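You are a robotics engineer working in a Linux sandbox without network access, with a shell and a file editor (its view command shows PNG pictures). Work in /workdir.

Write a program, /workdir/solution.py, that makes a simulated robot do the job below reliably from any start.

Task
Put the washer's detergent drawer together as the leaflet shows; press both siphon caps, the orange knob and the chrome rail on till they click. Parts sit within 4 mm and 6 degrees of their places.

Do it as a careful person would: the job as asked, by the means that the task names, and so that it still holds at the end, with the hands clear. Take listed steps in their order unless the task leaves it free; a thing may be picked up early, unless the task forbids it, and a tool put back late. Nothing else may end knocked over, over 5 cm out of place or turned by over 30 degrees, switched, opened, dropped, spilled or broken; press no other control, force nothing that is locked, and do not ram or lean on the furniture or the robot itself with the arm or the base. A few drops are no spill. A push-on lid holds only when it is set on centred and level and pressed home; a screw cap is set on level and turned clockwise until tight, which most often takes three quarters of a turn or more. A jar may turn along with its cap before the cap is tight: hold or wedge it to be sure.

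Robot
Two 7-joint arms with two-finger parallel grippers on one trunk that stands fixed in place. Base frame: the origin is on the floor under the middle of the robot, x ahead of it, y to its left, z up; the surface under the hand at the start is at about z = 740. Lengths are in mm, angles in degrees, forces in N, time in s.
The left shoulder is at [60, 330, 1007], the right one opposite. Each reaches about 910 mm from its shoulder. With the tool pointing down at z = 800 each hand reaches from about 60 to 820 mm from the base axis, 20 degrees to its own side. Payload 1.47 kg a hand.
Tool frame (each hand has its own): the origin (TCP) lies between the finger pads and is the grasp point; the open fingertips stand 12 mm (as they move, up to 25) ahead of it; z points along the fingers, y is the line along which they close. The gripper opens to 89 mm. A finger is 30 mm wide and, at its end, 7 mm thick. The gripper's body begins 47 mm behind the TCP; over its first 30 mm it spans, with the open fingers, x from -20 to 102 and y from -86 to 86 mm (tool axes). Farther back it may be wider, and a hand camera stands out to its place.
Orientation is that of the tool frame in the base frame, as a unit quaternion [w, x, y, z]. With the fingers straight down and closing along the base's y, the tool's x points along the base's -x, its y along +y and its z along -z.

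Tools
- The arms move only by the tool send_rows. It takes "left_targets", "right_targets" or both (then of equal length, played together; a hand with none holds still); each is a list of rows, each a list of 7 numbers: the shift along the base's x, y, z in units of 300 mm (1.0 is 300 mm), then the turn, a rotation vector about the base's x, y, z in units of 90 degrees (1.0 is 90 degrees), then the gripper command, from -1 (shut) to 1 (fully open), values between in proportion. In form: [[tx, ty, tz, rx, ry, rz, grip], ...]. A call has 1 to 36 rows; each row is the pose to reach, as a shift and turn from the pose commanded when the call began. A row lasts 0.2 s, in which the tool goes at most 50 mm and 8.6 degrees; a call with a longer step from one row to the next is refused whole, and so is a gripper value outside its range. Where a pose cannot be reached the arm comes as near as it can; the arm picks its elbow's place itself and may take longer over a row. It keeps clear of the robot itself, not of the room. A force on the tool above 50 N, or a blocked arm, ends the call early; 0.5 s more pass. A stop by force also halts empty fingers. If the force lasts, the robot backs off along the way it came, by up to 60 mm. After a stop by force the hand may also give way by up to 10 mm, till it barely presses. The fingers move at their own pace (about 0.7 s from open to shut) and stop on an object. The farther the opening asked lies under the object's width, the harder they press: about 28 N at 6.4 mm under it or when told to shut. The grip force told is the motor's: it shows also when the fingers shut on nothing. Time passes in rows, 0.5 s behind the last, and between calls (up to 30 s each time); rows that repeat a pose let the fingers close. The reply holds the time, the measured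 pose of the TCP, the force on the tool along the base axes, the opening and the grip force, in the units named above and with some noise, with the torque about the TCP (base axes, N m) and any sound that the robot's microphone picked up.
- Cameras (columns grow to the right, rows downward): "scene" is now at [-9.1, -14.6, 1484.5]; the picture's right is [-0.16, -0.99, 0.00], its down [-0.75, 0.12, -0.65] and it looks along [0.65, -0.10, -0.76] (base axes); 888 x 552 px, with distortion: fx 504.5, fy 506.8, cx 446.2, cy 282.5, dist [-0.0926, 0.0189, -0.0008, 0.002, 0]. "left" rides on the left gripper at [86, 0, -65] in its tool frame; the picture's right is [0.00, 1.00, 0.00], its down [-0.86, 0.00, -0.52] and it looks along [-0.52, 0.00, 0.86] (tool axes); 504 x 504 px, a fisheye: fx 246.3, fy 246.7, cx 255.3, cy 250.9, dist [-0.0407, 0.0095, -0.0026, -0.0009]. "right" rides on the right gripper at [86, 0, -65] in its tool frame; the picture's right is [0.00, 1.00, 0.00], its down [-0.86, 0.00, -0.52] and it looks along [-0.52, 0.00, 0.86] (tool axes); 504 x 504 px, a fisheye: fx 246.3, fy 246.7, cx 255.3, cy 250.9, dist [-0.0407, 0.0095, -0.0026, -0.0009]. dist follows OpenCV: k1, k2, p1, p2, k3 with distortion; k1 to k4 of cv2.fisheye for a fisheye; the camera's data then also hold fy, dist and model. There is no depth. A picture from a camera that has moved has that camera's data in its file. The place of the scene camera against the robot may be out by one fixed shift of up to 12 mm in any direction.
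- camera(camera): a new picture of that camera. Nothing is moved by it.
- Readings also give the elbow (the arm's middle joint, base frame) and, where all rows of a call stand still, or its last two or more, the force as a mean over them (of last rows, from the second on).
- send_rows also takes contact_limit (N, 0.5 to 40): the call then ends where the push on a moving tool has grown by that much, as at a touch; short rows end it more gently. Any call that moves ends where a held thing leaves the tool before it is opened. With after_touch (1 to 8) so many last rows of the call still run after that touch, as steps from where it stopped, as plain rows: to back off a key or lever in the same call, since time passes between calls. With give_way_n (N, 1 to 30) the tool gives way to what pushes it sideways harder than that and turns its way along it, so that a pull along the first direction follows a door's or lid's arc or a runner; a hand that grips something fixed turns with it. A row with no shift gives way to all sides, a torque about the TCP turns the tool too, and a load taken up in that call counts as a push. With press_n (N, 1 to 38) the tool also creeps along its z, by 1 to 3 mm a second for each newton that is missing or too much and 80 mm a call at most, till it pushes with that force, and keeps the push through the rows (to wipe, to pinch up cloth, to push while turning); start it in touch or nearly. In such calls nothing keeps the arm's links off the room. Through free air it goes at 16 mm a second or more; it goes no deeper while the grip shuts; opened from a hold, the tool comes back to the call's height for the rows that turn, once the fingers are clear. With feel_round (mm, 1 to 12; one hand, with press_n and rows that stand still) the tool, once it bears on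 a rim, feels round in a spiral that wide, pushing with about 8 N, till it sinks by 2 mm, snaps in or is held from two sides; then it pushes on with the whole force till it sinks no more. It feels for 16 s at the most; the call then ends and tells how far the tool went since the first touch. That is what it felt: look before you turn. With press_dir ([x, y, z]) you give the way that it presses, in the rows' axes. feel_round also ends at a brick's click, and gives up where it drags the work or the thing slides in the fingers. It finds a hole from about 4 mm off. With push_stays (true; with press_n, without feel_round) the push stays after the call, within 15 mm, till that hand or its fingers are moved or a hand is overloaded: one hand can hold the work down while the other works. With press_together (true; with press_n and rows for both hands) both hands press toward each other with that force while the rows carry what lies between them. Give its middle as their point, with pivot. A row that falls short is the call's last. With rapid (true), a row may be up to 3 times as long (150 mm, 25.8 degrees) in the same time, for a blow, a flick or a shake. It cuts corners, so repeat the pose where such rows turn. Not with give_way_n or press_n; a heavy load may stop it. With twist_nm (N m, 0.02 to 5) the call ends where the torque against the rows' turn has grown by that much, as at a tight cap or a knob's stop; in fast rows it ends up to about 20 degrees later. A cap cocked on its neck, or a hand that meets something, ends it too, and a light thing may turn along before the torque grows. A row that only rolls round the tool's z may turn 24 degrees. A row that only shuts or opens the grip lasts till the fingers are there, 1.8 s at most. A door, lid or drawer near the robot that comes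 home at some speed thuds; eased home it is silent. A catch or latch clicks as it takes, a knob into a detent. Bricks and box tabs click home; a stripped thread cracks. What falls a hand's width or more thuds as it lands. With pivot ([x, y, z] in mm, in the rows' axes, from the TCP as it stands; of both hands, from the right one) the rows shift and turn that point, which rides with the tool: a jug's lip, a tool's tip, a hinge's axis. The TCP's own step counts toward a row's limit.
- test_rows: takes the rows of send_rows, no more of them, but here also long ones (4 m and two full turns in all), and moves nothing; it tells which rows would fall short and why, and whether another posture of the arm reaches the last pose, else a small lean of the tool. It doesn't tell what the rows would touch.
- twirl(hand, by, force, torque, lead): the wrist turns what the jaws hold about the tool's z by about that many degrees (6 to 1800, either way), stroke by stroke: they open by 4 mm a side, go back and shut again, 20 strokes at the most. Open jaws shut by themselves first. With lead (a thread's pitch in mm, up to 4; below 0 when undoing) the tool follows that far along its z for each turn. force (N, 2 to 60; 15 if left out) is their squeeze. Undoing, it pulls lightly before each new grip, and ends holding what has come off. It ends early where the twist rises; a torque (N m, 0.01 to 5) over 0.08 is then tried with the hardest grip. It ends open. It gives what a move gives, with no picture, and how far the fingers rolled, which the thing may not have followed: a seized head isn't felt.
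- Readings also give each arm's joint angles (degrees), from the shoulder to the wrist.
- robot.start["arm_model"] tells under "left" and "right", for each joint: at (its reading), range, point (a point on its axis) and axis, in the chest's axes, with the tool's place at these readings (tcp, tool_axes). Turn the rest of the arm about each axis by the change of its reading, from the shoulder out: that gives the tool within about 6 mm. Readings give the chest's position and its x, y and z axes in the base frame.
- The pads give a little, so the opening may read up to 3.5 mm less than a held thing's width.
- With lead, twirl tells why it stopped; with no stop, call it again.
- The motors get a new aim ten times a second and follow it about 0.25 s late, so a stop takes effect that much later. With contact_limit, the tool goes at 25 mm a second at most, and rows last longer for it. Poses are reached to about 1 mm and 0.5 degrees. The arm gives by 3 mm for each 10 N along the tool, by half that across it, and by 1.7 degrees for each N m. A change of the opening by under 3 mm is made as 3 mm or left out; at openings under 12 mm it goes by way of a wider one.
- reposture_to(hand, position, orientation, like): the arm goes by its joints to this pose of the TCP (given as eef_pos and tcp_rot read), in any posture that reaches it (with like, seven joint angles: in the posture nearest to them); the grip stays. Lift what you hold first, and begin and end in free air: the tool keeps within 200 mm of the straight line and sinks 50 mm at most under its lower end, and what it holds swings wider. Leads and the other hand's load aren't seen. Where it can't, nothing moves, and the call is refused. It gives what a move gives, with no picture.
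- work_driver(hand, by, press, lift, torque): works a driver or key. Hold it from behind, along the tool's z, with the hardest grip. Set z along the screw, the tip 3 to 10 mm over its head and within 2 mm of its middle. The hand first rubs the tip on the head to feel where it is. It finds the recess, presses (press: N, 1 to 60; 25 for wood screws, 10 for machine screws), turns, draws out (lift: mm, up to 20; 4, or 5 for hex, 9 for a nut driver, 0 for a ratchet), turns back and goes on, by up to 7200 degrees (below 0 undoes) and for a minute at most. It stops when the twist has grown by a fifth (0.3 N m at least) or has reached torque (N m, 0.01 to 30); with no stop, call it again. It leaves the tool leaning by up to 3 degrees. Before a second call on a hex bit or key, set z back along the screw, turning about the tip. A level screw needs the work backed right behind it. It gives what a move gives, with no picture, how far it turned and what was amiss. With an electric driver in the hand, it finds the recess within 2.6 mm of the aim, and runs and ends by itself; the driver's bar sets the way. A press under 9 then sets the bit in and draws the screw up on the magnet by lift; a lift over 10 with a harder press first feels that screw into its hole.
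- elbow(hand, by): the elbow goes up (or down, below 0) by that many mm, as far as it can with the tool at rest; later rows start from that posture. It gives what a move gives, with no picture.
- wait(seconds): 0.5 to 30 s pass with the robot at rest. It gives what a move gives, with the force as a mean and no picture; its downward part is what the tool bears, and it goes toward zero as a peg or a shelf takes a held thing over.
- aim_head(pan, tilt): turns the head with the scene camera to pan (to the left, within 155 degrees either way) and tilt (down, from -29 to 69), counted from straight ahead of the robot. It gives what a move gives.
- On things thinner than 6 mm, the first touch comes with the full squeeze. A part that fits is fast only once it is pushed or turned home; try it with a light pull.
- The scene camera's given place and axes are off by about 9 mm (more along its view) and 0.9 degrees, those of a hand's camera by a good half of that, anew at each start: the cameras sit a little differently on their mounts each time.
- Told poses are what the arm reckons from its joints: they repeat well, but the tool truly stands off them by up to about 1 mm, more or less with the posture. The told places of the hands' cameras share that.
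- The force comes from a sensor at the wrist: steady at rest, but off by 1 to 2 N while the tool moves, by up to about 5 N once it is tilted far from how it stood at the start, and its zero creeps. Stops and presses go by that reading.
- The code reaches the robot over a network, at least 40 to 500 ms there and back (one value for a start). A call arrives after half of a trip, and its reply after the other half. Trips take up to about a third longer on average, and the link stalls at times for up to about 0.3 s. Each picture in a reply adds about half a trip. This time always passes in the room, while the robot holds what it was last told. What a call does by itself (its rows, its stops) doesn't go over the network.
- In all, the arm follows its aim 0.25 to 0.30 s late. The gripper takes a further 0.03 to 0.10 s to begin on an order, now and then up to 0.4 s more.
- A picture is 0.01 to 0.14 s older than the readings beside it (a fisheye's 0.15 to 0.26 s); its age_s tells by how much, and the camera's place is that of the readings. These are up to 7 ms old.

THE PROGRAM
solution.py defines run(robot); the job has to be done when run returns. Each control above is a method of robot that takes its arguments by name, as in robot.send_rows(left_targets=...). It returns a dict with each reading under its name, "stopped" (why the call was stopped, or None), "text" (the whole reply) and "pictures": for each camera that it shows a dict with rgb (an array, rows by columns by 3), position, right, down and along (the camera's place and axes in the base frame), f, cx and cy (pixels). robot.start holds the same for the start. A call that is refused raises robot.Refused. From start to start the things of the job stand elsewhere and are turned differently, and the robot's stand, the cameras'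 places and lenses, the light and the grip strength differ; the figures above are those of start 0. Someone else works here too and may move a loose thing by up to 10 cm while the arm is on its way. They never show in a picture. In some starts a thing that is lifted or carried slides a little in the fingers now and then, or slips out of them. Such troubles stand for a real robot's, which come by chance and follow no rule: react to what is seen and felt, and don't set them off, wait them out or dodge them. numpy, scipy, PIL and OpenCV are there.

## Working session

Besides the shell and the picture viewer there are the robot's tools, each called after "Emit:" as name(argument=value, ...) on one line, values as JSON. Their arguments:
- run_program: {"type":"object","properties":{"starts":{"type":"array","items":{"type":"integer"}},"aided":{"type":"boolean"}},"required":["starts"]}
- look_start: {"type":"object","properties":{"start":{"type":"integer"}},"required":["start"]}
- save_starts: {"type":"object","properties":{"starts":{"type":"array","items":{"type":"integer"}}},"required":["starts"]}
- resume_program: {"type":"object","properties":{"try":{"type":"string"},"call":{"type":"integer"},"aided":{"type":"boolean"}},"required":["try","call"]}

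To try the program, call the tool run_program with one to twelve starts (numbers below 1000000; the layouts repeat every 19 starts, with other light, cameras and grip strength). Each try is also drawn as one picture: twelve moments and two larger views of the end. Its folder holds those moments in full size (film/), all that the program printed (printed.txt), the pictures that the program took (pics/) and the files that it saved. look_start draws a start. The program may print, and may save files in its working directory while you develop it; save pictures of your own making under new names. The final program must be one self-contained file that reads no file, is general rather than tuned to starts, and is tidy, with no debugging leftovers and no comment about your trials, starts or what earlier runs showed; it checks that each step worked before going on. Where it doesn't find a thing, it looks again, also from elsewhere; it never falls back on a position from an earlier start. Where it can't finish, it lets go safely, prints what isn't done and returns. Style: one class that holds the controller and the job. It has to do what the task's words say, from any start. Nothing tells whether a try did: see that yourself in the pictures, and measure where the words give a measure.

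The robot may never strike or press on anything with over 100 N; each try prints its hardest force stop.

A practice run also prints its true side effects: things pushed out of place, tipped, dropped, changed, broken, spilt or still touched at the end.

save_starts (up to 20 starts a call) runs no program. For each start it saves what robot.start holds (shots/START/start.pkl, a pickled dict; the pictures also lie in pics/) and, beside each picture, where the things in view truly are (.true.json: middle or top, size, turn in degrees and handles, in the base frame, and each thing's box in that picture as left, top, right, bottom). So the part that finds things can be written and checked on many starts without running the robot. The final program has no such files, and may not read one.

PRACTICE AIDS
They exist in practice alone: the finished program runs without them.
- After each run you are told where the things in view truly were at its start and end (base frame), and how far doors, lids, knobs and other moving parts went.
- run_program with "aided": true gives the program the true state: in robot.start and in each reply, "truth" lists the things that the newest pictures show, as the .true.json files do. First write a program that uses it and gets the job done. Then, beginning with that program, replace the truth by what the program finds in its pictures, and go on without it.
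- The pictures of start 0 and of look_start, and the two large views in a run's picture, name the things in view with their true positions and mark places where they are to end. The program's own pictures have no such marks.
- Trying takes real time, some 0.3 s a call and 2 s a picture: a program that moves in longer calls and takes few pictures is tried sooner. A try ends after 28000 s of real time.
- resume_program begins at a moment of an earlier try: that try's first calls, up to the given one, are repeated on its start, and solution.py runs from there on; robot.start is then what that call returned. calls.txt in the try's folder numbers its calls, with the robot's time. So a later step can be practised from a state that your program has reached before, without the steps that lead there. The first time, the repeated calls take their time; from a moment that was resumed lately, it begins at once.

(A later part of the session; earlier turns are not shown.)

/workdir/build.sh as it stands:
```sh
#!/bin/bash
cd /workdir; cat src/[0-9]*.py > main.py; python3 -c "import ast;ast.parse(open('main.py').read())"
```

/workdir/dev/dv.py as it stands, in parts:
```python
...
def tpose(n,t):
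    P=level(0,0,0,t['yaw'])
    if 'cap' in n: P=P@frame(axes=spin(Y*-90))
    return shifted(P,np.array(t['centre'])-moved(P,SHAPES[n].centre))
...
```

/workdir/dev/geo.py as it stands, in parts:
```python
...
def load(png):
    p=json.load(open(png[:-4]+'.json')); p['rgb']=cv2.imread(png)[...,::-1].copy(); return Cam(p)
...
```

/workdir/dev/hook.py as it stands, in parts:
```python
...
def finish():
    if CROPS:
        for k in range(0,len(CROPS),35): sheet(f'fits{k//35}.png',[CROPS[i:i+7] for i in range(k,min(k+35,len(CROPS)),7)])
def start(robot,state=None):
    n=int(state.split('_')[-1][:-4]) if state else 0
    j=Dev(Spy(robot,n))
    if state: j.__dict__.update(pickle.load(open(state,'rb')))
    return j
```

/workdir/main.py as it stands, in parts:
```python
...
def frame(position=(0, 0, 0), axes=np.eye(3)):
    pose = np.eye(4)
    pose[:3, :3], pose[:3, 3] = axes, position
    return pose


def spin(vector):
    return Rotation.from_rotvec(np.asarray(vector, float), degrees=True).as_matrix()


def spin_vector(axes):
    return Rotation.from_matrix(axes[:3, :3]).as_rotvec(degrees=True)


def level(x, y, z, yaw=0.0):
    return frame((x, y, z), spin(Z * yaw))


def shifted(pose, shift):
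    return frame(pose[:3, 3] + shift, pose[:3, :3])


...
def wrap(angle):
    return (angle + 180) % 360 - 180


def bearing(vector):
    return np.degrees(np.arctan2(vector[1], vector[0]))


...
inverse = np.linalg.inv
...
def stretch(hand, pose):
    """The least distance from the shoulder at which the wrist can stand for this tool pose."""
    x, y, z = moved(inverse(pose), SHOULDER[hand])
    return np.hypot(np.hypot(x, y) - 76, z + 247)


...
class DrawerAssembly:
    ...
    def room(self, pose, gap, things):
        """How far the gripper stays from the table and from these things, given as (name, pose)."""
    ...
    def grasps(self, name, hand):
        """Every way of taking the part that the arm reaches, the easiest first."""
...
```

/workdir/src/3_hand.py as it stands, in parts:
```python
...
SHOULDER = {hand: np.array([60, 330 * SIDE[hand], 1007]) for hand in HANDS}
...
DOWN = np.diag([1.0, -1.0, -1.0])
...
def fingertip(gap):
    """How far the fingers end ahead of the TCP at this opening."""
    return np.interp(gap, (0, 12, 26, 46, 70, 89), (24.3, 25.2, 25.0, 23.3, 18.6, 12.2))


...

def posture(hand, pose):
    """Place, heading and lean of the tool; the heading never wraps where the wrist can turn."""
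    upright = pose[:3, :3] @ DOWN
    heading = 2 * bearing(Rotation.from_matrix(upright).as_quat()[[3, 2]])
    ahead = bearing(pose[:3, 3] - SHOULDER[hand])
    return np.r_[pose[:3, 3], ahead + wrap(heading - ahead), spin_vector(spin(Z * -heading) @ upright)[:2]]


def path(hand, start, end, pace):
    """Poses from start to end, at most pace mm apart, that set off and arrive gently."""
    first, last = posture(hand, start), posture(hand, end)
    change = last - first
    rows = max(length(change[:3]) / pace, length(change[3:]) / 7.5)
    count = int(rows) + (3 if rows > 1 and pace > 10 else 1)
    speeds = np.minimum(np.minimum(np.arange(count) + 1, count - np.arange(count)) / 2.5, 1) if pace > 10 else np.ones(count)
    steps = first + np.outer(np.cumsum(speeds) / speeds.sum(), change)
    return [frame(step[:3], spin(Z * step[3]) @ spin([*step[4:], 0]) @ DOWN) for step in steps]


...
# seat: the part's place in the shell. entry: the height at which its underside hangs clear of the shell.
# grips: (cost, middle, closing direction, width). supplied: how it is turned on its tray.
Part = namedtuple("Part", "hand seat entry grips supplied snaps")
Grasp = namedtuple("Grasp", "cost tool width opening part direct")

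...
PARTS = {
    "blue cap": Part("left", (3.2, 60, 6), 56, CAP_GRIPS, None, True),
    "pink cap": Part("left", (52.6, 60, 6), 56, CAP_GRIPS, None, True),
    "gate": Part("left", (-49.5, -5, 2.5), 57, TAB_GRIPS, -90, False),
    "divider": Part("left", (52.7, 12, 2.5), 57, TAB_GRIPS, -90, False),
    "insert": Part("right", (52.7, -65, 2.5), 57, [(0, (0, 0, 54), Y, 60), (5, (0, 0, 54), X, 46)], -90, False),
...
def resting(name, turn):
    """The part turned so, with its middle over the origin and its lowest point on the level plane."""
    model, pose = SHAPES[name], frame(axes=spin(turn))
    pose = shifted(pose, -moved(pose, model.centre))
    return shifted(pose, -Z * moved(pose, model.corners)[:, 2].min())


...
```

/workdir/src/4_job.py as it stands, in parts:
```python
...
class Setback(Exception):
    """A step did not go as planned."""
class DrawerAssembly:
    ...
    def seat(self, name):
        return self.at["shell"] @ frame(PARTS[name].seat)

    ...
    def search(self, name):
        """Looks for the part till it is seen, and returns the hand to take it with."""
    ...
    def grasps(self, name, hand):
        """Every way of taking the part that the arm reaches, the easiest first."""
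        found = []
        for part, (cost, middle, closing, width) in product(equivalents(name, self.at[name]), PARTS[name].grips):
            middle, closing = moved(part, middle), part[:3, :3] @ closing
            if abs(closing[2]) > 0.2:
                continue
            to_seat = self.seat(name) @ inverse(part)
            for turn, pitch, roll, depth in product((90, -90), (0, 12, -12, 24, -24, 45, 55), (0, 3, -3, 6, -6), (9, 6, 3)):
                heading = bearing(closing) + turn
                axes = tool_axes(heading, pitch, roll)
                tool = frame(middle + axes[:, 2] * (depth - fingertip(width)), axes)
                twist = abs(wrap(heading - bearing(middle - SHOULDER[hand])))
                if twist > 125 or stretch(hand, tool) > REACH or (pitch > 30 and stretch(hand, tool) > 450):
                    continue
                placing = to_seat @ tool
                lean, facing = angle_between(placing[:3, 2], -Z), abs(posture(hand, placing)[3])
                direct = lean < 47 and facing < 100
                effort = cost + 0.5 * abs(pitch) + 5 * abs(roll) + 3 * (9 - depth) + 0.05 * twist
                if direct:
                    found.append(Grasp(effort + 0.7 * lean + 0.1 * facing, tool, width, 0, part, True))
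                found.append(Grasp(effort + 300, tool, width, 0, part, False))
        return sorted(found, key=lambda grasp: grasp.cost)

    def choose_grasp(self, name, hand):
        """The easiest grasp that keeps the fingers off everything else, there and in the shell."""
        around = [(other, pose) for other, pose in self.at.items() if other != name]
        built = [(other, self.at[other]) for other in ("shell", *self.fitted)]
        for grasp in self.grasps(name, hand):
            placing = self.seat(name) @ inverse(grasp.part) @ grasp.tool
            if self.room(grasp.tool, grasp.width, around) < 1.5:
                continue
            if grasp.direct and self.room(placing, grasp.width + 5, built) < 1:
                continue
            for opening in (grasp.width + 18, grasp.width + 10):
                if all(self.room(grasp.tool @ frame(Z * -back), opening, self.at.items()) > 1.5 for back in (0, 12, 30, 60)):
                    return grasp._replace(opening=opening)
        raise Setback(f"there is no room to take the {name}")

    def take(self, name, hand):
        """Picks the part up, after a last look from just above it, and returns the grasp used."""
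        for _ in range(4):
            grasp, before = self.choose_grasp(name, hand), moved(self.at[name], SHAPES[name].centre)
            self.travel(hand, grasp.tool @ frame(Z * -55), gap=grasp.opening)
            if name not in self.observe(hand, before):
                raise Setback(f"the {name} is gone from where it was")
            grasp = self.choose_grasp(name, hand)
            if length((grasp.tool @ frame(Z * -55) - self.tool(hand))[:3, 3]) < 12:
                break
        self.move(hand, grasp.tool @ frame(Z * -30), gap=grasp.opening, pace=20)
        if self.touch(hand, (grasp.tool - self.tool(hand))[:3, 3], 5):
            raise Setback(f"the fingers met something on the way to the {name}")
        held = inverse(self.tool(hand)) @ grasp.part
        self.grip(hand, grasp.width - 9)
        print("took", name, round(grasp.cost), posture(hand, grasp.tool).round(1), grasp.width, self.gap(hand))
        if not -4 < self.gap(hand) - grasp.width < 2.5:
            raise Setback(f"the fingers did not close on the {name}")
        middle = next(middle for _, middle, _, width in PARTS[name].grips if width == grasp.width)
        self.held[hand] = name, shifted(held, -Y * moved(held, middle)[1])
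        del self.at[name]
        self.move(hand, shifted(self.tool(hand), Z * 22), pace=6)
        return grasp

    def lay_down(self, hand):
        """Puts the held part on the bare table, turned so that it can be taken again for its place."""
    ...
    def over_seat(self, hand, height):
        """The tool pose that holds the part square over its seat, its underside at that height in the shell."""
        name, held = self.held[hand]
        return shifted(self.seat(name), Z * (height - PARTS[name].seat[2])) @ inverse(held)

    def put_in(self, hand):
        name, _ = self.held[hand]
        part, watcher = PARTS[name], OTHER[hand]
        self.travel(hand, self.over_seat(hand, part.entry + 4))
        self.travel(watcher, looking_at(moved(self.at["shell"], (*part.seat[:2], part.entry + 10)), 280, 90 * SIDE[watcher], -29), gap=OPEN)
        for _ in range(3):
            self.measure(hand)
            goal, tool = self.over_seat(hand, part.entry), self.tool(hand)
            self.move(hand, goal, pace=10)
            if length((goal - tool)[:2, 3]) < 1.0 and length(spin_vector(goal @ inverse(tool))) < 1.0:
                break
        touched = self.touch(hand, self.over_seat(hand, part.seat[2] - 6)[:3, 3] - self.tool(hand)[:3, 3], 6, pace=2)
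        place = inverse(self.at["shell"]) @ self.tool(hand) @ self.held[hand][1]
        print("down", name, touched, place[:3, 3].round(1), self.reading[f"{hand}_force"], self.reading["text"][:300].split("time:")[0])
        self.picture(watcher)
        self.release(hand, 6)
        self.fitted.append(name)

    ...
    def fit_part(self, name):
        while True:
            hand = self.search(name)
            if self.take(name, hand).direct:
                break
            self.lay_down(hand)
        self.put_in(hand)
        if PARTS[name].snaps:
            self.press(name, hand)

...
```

```bash
cd /workdir; cat runs/008*/printed.txt | cut -c1-330 | grep -v -E '^(left_|right_|chest|head pan|left j|right j)'
```

```text
left 0.903272635562058 [673.28 220.94 740.11]
right 0.8752558474299722 [ 676.26 -363.49  739.96]
right [0.89, 0.95, 0.97, 0.97] 0.9502743484224966 [ 0.73  2.03 -7.94  0.01 -0.61 -0.22  1.61 -2.28  7.57  0.01 -0.47 -0.04] [434.6   -0.64 740.02]
left [0.95, 0.96, 0.98, 0.98] 0.9748940332572547 [ -3.33  -4.95  10.07   0.32   0.91  -0.43   0.58  -0.61 -11.09  -0.21   0.46   0.75] [433.3    0.52 739.49]
== before blue cap: call 38 t=102.5 real=115
  locate blue cap 1.0 [ 686.6  221.6  756.6 -133.3]
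  locate blue cap 0.98 [ 686.6  221.4  755.9 -126. ]
took blue cap 312 [676.8 207.5 775.5  54.8   0.    0. ] 26 26.0
  locate blue cap 0.94 [440.9 190.  752.2 110.4]
  locate blue cap 1.0 [440.9 190.  751.7 141.3]
took blue cap 302 [432.5 204.8 767.8 -60.5   0.    0. ] 26 25.5
  locate blue cap 0.92 [444.9 189.2 752.  116.7]
  locate blue cap 0.94 [444.4 189.7 751.4 118.9]
took blue cap 302 [436.  204.5 768.7 -60.3   0.    0. ] 26 25.2
  locate blue cap 0.93 [443.4 189.6 751.5 -63.1]
  locate blue cap 0.97 [443.1 189.6 751.7 128.5]
took blue cap 302 [434.8 204.4 768.4 -60.7   0.    0. ] 26 25.2
  locate blue cap 0.91 [443.3 189.7 752.1 121.1]
  locate blue cap 0.94 [442.9 190.2 751.7 124.5]
took blue cap 302 [434.4 204.9 768.3 -60.1   0.    0. ] 26 25.2
  locate blue cap 0.93 [443.6 190.6 751.7 -63.1]
  locate blue cap 0.95 [443.  190.8 751.1 -61.5]
took blue cap 302 [434.6 205.6 768.1 -60.3   0.    0. ] 26 25.2
  locate blue cap 0.94 [443.9 190.5 750.7 -59.6]
  locate blue cap 0.97 [443.7 190.7 751.7 127.2]
took blue cap 302 [435.2 205.5 768.4 -60.3   0.    0. ] 26 25.2
  locate blue cap 0.91 [442.7 190.7 752.1 112.8]
  locate blue cap 0.95 [442.  190.7 751.4 103.6]
took blue cap 302 [433.4 205.4 767.9 -59.6   0.    0. ] 26 25.2
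  locate blue cap 0.92 [443.9 190.  751.1 -63.5]
  locate blue cap 1.0 [443.1 190.5 750.7 -62.2]
took blue cap 302 [434.6 205.2 767.8 -60.2   0.    0. ] 26 25.2
  locate blue cap 0.93 [443.3 190.6 750.6 -60.2]
  locate blue cap 0.98 [443.  190.7 751.8 124.3]
took blue cap 302 [434.5 205.4 768.5 -60.1   0.    0. ] 26 25.2
  locate blue cap 0.91 [443.9 190.6 752.2 112.7]
  locate blue cap 0.97 [443.6 190.5 751.7 130.9]
took blue cap 302 [435.2 205.2 768.4 -60.4   0.    0. ] 26 25.2
  locate blue cap 0.93 [443.3 189.9 752.  115.8]
  locate blue cap 0.99 [443.1 190.1 751.6 137.4]
took blue cap 302 [434.5 204.7 768.3 -59.5   0.    0. ] 26 25.2
   [224 send_rows t=495.2] heard: thud | stopped in row 6 (left hand): the held thing left the tool; the commanded pose is now the measured one [17.5, -4.9, 1.0, 141.6, 0.0, 43.3, -41.0] [-32.2, -23.7, 21.1, 132.9, 8.8, 69.4, -16.0]
Traceback (most recent call last):
  File "solution.py", line 7, in run
    for n in PARTS: j.fit_part(n)
                    ~~~~~~~~~~^^^
  File "/workdir/dev/hook.py", line 38, in fit_part
    s.now=name; s.save('before '+name); return super().fit_part(name)
                                               ~~~~~~~~~~~~~~~~^^^^^^
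  File "/workdir/main.py", line 964, in fit_part
    self.lay_down(hand)
    ~~~~~~~~~~~~~^^^^^^
  File "/workdir/main.py", line 893, in lay_down
    self.travel(hand, shifted(goal, Z * 12) @ inverse(held))
    ~~~~~~~~~~~^^^^^^^^^^^^^^^^^^^^^^^^^^^^^^^^^^^^^^^^^^^^^
  File "/workdir/main.py", line 625, in travel
    self.move(hand, start, pace=25)
    ~~~~~~~~~^^^^^^^^^^^^^^^^^^^^^^
  File "/workdir/main.py", line 593, in move
    raise Setback(self.reading["stopped"])
main.Setback: stopped in row 6 (left hand): the held thing left the tool; the commanded pose is now the measured one
```

```bash
cd /workdir && python3 - <<'E'
s=open('src/3_hand.py').read()
old=s[s.index('def posture'):s.index('    change = last - first')]
new='''def posture(pose, ahead=0.0):
    """Place, heading and lean of the tool, with the heading within half a turn of ahead."""
    upright = pose[:3, :3] @ DOWN
    heading = 2 * bearing(Rotation.from_matrix(upright).as_quat()[[3, 2]])
    return np.r_[pose[:3, 3], ahead + wrap(heading - ahead), spin_vector(spin(Z * -heading) @ upright)[:2]]


def path(hand, start, end, pace):
    """Poses at most pace mm apart that set off and arrive gently and spare the wrist its dead zone."""
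    ahead = bearing((start + end)[:3, 3] / 2 - SHOULDER[hand])
    first, last = posture(start, ahead), posture(end, ahead)
'''
s=s.replace(old,new); open('src/3_hand.py','w').write(s)
s=open('src/4_job.py').read()
s=s.replace("posture(hand, placing)","posture(placing)").replace("posture(hand, grasp.tool)","posture(grasp.tool)")
s=s.replace("tool = frame(middle + axes[:, 2] * (depth - fingertip(width)), axes)","tool = frame(middle + axes @ (pitch / 8, 0, depth - fingertip(width)), axes)")
s=s.replace('''        while True:
            hand = self.search(name)''','''        for _ in range(3):
            hand = self.search(name)''')
s=s.replace('''            self.lay_down(hand)
        self.put_in(hand)''','''            self.lay_down(hand)
        else:
            raise Setback(f"the {name} cannot be taken the right way up")
        self.put_in(hand)''')
open('src/4_job.py','w').write(s)
E
./build.sh; cat > /tmp/g1.py <<'E'
import sys,time; sys.path.insert(0,'/workdir/dev')
from dv import *
j=DrawerAssembly.__new__(DrawerAssembly); j.__dict__.update(pickle.load(open('/workdir/runs/008_start9/state_38.pkl','rb')))
TT={'gate':([727,147,775],-93),'divider':([733,267,775],-93),'insert':([611,-286,773],-93),'cover':([603,-421,756],-3),'panel':([740,-364,782],-93),'knob':([624,282,752],-93),'rail':([676,-360,751],-93),'pink cap':([594,187,757],-43)}
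for n,(c,y) in TT.items(): j.at[n]=tpose(n,{'centre':c,'yaw':y})
j.at['left tray']=level(670,210,740,-93); j.at['right tray']=level(661,-360,740,-93)
j.at['blue cap']=level(443,190,740,120)@resting('blue cap',Y*87)
for n in PARTS:
    t=time.time(); g=j.choose_grasp(n,PARTS[n].hand); print(n,round(g.cost),posture(g.tool),g.width,g.opening,g.direct,posture(j.seat(n)@inverse(g.part)@g.tool),round(time.time()-t,2))
    j.at[n]=j.seat(n); j.fitted.append(n)
E
python3 /tmp/g1.py
cat > solution.py <<'E'
import sys; sys.path.insert(0,'/workdir/dev')
from hook import *
def run(robot):
    j=start(robot,'/workdir/runs/008_start9/state_38.pkl')
    try:
        for n in PARTS:
            if n not in j.fitted: j.fit_part(n)
    except Exception: traceback.print_exc(file=sys.stdout)
    finish()
E
```

```text
blue cap 302 [434.51 204.7  769.85 -60.     0.     0.  ] 26 44 False [452.86  60.4  790.33  -0.36  -0.    87.  ] 0.16
pink cap 310 [581.57 198.59 776.   -43.     0.     0.  ] 26 44 False [505.28  60.07 789.49  -0.36   0.    90.  ] 0.16
gate 4 [727.  147.  813.6 -93.    0.    0. ] 12 30 True [383.77  -4.17 811.19  -0.36   0.     0.  ] 0.08
divider 4 [733.  267.  813.6 -93.    0.    0. ] 12 30 True [486.08  12.19 811.19  -0.36   0.     0.  ] 0.04
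insert 14 [ 611.   -286.    812.56  -93.      0.      0.  ] 60 78 True [485.59 -64.81 810.55  -0.36   0.     0.  ] 0.09
cover 9 [ 603.   -421.    781.16   -3.      0.      0.  ] 30 48 True [436.17 -52.5  818.15  -0.36   0.     0.  ] 0.1
knob 9 [624.   282.   773.03  -3.     0.     0.  ] 24 42 True [384.28  77.33 818.52  -0.36   0.     0.  ] 0.57
panel 14 [ 735.91 -363.79  821.35  -93.      0.      0.  ] 12 30 True [ 432.58 -113.98  819.19   -0.36    0.      0.  ] 0.03
rail 14 [ 676.   -360.    771.16  -93.      0.      0.  ] 22 40 True [ 432.58 -113.98  837.55   -0.36    0.      0.  ] 0.06
```

```bash
cd /workdir && cat >> /tmp/g1.py <<'E'
j.fitted=[]
for n in PARTS: del j.at[n]
n='blue cap'; j.at[n]=level(443,190,740,120)@resting('blue cap',Y*87)
for g in [g for g in j.grasps(n,'left') if g.direct][:8]:
    pl=j.seat(n)@inverse(g.part)@g.tool
    print(round(g.cost),posture(g.tool),stretch('left',g.tool),[ (k,round(j.room(g.tool,26,[(k,p)]),1)) for k,p in j.at.items()],j.room(pl,31,[('shell',j.at['shell'])]))
E
python3 /tmp/g1.py | tail -8
```

```text
52 [429.93 212.64 768.66 -60.    -0.   -55.  ] 225.05701473571736 [('shell', np.float64(2.5)), ('left tray', np.float64(2.5)), ('right tray', np.float64(2.5)), ('blue cap', np.float64(-0.3))] -2.963527455711878
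54 [430.84 211.06 769.14 -60.    -0.   -45.  ] 225.9410955192784 [('shell', np.float64(1.4)), ('left tray', np.float64(1.4)), ('right tray', np.float64(1.4)), ('blue cap', np.float64(-0.3))] -4.052870391854178
61 [428.7  214.77 770.38 -60.    -0.   -55.  ] 223.41171778583563 [('shell', np.float64(4.3)), ('left tray', np.float64(4.3)), ('right tray', np.float64(4.3)), ('blue cap', np.float64(-0.3))] -2.9635274557119917
63 [429.78 212.89 771.27 -60.    -0.   -45.  ] 224.29340816600626 [('shell', np.float64(3.5)), ('left tray', np.float64(3.5)), ('right tray', np.float64(3.5)), ('blue cap', np.float64(-0.3))] -4.0528703918541495
67 [430.6  213.03 768.64 -58.44  -3.52 -54.94] 230.7772799961905 [('shell', np.float64(1.6)), ('left tray', np.float64(1.6)), ('right tray', np.float64(1.6)), ('blue cap', np.float64(-0.4))] -3.888820776175356
67 [429.26 212.25 768.64 -61.56   3.52 -54.94] 219.73991299330063 [('shell', np.float64(1.6)), ('left tray', np.float64(1.6)), ('right tray', np.float64(1.6)), ('blue cap', np.float64(-0.4))] -3.888820776175434
69 [431.54 211.46 769.12 -58.76  -3.33 -44.96] 232.8531211245525 [('shell', np.float64(0.4)), ('left tray', np.float64(0.4)), ('right tray', np.float64(0.4)), ('blue cap', np.float64(-0.4))] -4.851600232117562
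69 [430.15 210.66 769.12 -61.24   3.33 -44.96] 219.55552057112533 [('shell', np.float64(0.4)), ('left tray', np.float64(0.4)), ('right tray', np.float64(0.4)), ('blue cap', np.float64(-0.4))] -4.85160023211758
```

```bash
cd /workdir && python3 - <<'E'
s=open('src/3_hand.py').read()
s=s.replace('''# grips: (cost, middle, closing direction, width). supplied: how it is turned on its tray.
Part = namedtuple("Part", "hand seat entry grips supplied snaps")''','''# grips: (cost, middle, closing direction, width). supplied: how it is turned on its tray.
# early: how far above its seat it is let go, where the fingers have no room lower down.
Part = namedtuple("Part", "hand seat entry grips supplied snaps early", defaults=(False, 0))''')
s=s.replace("CAP_GRIPS, None, True)","CAP_GRIPS, None, True, 10)")
open('src/3_hand.py','w').write(s)
s=open('src/4_job.py').read()
s=s.replace("placing = self.seat(name) @ inverse(grasp.part) @ grasp.tool\n","placing = shifted(self.seat(name), Z * PARTS[name].early) @ inverse(grasp.part) @ grasp.tool\n")
s=s.replace("self.over_seat(hand, part.seat[2] - 6)","self.over_seat(hand, part.seat[2] + (part.early or -6))")
open('src/4_job.py','w').write(s)
E
./build.sh; python3 /tmp/g1.py | head -2
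```

```text
blue cap 52 [429.93 212.64 768.66 -60.    -0.   -55.  ] 26 44 True [451.19  60.41 799.42  -0.36  -0.    32.  ] 0.12
pink cap 62 [573.07 206.52 773.53 -43.    -0.   -55.  ] 26 44 True [502.81  60.08 801.11  -0.36   0.    35.  ] 0.1
```

Emit:
resume_program(try="008_start9", call=38)

```text
start 9: the program ran to its end; ended at 562 s after 218 calls; force stops 0; side effects: none; picture: runs/009_start9/film.png
truly, at the start (base frame, mm): detergent drawer shell middle [577.0, -95.0, 769.0], turned -96.0 degrees; liquid gate middle [727.0, 147.0, 775.0], turned -93.0 degrees; drawer divider middle [733.0, 267.0, 775.0], turned -93.0 degrees; prewash insert middle [611.0, -286.0, 773.0], turned -93.0 degrees; softener cover middle [603.0, -421.0, 756.0], turned -3.0 degrees; drawer front panel middle [740.0, -364.0, 782.0], turned -93.0 degrees; blue siphon cap middle [687.0, 222.0, 757.0], turned 55.0 degrees; pink siphon cap middle [594.0, 187.0, 757.0], turned -43.0 degrees; release knob middle [624.0, 282.0, 752.0], turned -93.0 degrees; chrome grip rail middle [676.0, -360.0, 751.0], turned -93.0 degrees; drawer insert tray middle [670.0, 210.0, 749.0], turned -93.0 degrees
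truly, at the end (base frame, mm): detergent drawer shell middle [433.0, -5.0, 769.0], turned 0.0 degrees; liquid gate middle [383.0, 0.0, 775.0], turned 0.0 degrees; drawer divider middle [485.0, 16.0, 775.0], turned 0.0 degrees; prewash insert middle [485.0, -61.0, 773.0], turned -2.0 degrees; softener cover middle [435.0, -48.0, 794.0], turned -1.0 degrees; drawer front panel middle [740.0, -364.0, 782.0], turned -93.0 degrees; blue siphon cap middle [436.0, 64.0, 779.0], turned -11.0 degrees; pink siphon cap middle [486.0, 64.0, 779.0], turned 11.0 degrees; release knob middle [384.0, 81.0, 798.0], turned -80.0 degrees; chrome grip rail middle [676.0, -360.0, 751.0], turned -93.0 degrees; drawer front tray middle [661.0, -360.0, 749.0], turned -93.0 degrees; detergent drawer leaflet middle [920.0, -210.0, 873.0], turned -89.0 degrees; drawer insert tray middle [668.0, 211.0, 749.0], turned -94.0 degrees
6.2   -3.3]
  locate cover 1.0 [ 602.9 -422.1  756.1   -3.6]
took cover 10 [ 602.9 -422.1  781.3   -3.6    0.     0. ] 30 29.9
measure cover 0.8 0.61 [-0.3 -2.1 22.5] [ 0.1 -5.9 -0.2]
measure cover 0.75 0.65 [-0.1 -0.7 17.1] [-0.4 -1.8 -0.1]
measure cover 0.74 0.64 [-0.6  0.5 17.7] [-0.2 -0.8  0.3]
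down cover True [  3.4 -53.1  48.5] [0.2, -0.5, 0.0] 
== before knob: call 218 t=483.4 real=617
  locate knob 0.99 [623.  284.3 751.5   7.9]
  locate knob 1.0 [622.5 284.8 751.5  23.3]
took knob 10 [622.5 284.8 772.5  -6.7   0.    0. ] 24 23.9
measure knob 0.8 0.71 [-0.9  0.4 18.2] [ 0.1  0.8 -0.4]
down knob True [-49.9  76.6  55.6] [-0.5, 0.3, 0.1] 
touch True 67.50783691695676
   [245 send_rows t=538.4] heard: snap [-33.0, 9.1, 70.7, 138.4, -14.1, 39.4, 48.7] [-8.7, -18.9, 36.7, 142.1, 50.4, 50.4, 85.6]
pressed [ 3.1 -3.5 -1.7] time: 538.4
left_eef_pos: [388.0, 74.3, 829.6]
left_tcp_rot: [-0.002, 1.0, 0.002, 0.001]
left_force: [-7.4, 7.2, 36.9]
left_mean force: [-6.51, 6.49, 32.64]
left_moment: [0.14, 0.08, -0.01]
left_finger_gap: 0.0
left_gripper_force: 22.2
left_joint angles: [-33.0, 9.1, 70.7, 138.4, -14.1, 39.4, 48.7]
left_elbow: [140.1, 323.0, 1294.0]
right_eef_pos: [384.8, -58.1, 938.4]
right_tcp_rot: [0.176, -0.684, 0.686, 0.177]
right_force: [0.1, -0.7, 1.2]
right_mean force: [0.12, -0.7, 1.19]
right_moment: [0.03, -0.03, 0.0]
right_finger_gap: 88.4
right_gripper_force: 0.1
right_joint angles: [-8.7, -18.9, 36.7, 142.1, 50.4, 50.4, 85.6]
right_elbow: [11.0, -291.0, 1298.0]
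left joints allow a turn about the tool's z of: [260.0, -130.0]
chest position: [-0.5, 0.0, 1007.2]
chest axes: [[1.0, 0.0, 0.0006], [0.0, 1.0, -0.0001], [-0.0006, 0.0001, 1.0]]
head pan, tilt: [-0.1, 52.1]
heard: snap
touch 66.30783691695683
== before panel: call 248 t=543.1 real=706
  locate panel 0.42 [ 793.9 -272.9  781.3  -89.1]
  locate panel 0.36 [ 786.4 -326.4  781.4  -89.7]
  locate panel 0.48 [ 785.3 -339.9  781.4  -89.2]
Traceback (most recent call last):
  File "solution.py", line 7, in run
    if n not in j.fitted: j.fit_part(n)
                          ~~~~~~~~~~^^^
  File "/workdir/dev/hook.py", line 38, in fit_part
    s.now=name; s.save('before '+name); return super().fit_part(name)
                                               ~~~~~~~~~~~~~~~~^^^^^^
  File "/workdir/main.py", line 962, in fit_part
    hand = self.search(name)
  File "/workdir/main.py", line 729, in search
    raise Setback(f"the {name} is not to be seen")
main.Setback: the panel is not to be seen
```

```bash
cd /workdir; cat > pr.sh <<'E'
#!/bin/bash
for d in /workdir/runs/$1*; do echo "## $d"; cut -c1-${2:-260} $d/printed.txt | grep -v -E '^(left_|right_|chest|head pan|left j|right j|    )'; done
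E
chmod +x pr.sh; ./pr.sh 009
```

```text
## /workdir/runs/009_start9
== before blue cap: call 38 t=102.5 real=97
  locate blue cap 1.0 [ 686.6  221.7  756.5 -141.9]
  locate blue cap 0.99 [ 686.5  221.3  755.9 -134.9]
took blue cap 312 [676.7 207.5 775.6  54.8   0.    0. ] 26 26.0
  locate blue cap 0.9 [442.  188.1 752.  114.1]
  locate blue cap 0.91 [442.8 188.1 751.4 114.5]
took blue cap 49 [429.9 210.6 768.5 -60.2  -0.  -55. ] 26 25.5
measure blue cap 0.89 0.61 [-0.8  0.2 54.3] [0.4 2.6 0.2]
measure blue cap 0.88 0.72 [ 0.3  0.9 49.8] [0.1 0.6 0. ]
down blue cap False [ 2.9 60.  15.7] [-0.5, 0.1, 0.0] 
touch True 67.30783691695683
   [82 send_rows t=198.2] heard: snap [57.6, 12.3, -22.3, 127.7, 7.7, 40.8, 30.0] [-27.7, -10.5, 50.1, 135.1, 47.3, 50.3, 82.0]
pressed [ 2.9 -2.6 -1.2] time: 198.2
heard: snap
touch 66.20783691695681
== before pink cap: call 85 t=203.0 real=225
  locate pink cap 1.0 [595.1 189.2 757.6  25.1]
  locate pink cap 0.95 [593.8 188.6 757.7 122.2]
took pink cap 52 [574.8 206.6 773.1 -43.3   0.  -55. ] 26 25.5
measure pink cap 0.9 0.83 [-1.   0.7 54. ] [ 0.  -1.4  0.1]
measure pink cap 0.9 0.79 [ 0.9 -0.4 49.9] [ 0.2 -0.6  0.1]
down pink cap False [53.  60.7 15.7] [-0.4, 0.1, -0.3] 
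touch True 67.90783691695685
   [115 send_rows t=268.6] heard: snap [-21.2, 32.6, 58.7, 115.7, -36.2, 51.7, 57.3] [-22.4, 1.7, 44.2, 127.0, 36.4, 46.5, 87.3]
pressed [ 3.2 -2.8 -1.3] time: 268.6
heard: snap
touch 66.50783691695676
== before gate: call 118 t=273.3 real=317
  locate gate 0.94 [726.8 146.5 774.1  86.5]
  locate gate 0.96 [726.5 148.4 774.1  87.8]
took gate 4 [726.5 148.4 812.7 -92.2   0.    0. ] 12 12.0
measure gate 0.87 0.84 [ 1.7  0.5 58.8] [ 0.1 -1.2 -0.2]
measure gate 0.78 0.81 [ 0.1  0.  54.7] [ 0.3  0.3 -0.2]
down gate True [-49.3  -5.3   5.5] [-0.6, 0.5, 0.7] 
== before divider: call 142 t=325.3 real=384
  locate divider 0.62 [733.1 268.  774.1  87.6]
  locate divider 0.89 [732.1 268.  774.2  85. ]
took divider 5 [732.1 268.  812.8 -95.    0.    0. ] 12 12.0
measure divider 0.87 0.73 [ 0.6 -0.8 49. ] [-0.7  0.3  0.4]
down divider True [52.1 11.4  4.2] [-0.7, 0.5, 0.6] 
== before insert: call 163 t=374.9 real=456
  locate insert 0.82 [ 611.3 -286.8  772.7  -94.4]
  locate insert 0.96 [ 610.9 -286.7  772.6  -93.7]
took insert 14 [ 610.8 -286.7  812.2  -93.7    0.     0. ] 60 60.1
measure insert 0.75 0.44 [ 1.2 -0.8 58.8] [-0.4 -0.3 -0.2]
measure insert 0.79 0.49 [-0.4  0.6 54.7] [-0.1 -0.6  1.2]
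measure insert 0.78 0.42 [ 0.3 -1.5 54.7] [-1.1  0.   1. ]
down insert True [ 53.  -64.9   5. ] [0.0, -0.5, 0.9] 
== before cover: call 190 t=432.4 real=542
  locate cover 0.8 [ 603.  -420.9  756.2   -3.3]
  locate cover 1.0 [ 602.9 -422.1  756.1   -3.6]
took cover 10 [ 602.9 -422.1  781.3   -3.6    0.     0. ] 30 29.9
measure cover 0.8 0.61 [-0.3 -2.1 22.5] [ 0.1 -5.9 -0.2]
measure cover 0.75 0.65 [-0.1 -0.7 17.1] [-0.4 -1.8 -0.1]
measure cover 0.74 0.64 [-0.6  0.5 17.7] [-0.2 -0.8  0.3]
down cover True [  3.4 -53.1  48.5] [0.2, -0.5, 0.0] 
== before knob: call 218 t=483.4 real=617
  locate knob 0.99 [623.  284.3 751.5   7.9]
  locate knob 1.0 [622.5 284.8 751.5  23.3]
took knob 10 [622.5 284.8 772.5  -6.7   0.    0. ] 24 23.9
measure knob 0.8 0.71 [-0.9  0.4 18.2] [ 0.1  0.8 -0.4]
down knob True [-49.9  76.6  55.6] [-0.5, 0.3, 0.1] 
touch True 67.50783691695676
   [245 send_rows t=538.4] heard: snap [-33.0, 9.1, 70.7, 138.4, -14.1, 39.4, 48.7] [-8.7, -18.9, 36.7, 142.1, 50.4, 50.4, 85.6]
pressed [ 3.1 -3.5 -1.7] time: 538.4
heard: snap
touch 66.30783691695683
== before panel: call 248 t=543.1 real=706
  locate panel 0.42 [ 793.9 -272.9  781.3  -89.1]
  locate panel 0.36 [ 786.4 -326.4  781.4  -89.7]
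  locate panel 0.48 [ 785.3 -339.9  781.4  -89.2]
Traceback (most recent call last):
  File "solution.py", line 7, in run
  File "/workdir/dev/hook.py", line 38, in fit_part
  File "/workdir/main.py", line 962, in fit_part
  File "/workdir/main.py", line 729, in search
main.Setback: the panel is not to be seen
```

```bash
cd /workdir; ls runs/009_start9
```

```text
calls.txt
film
film.png
fits0.png
fits1.png
pics
printed.txt
solution.py
state_118.pkl
state_142.pkl
state_163.pkl
state_190.pkl
state_218.pkl
state_248.pkl
state_38.pkl
state_85.pkl
```

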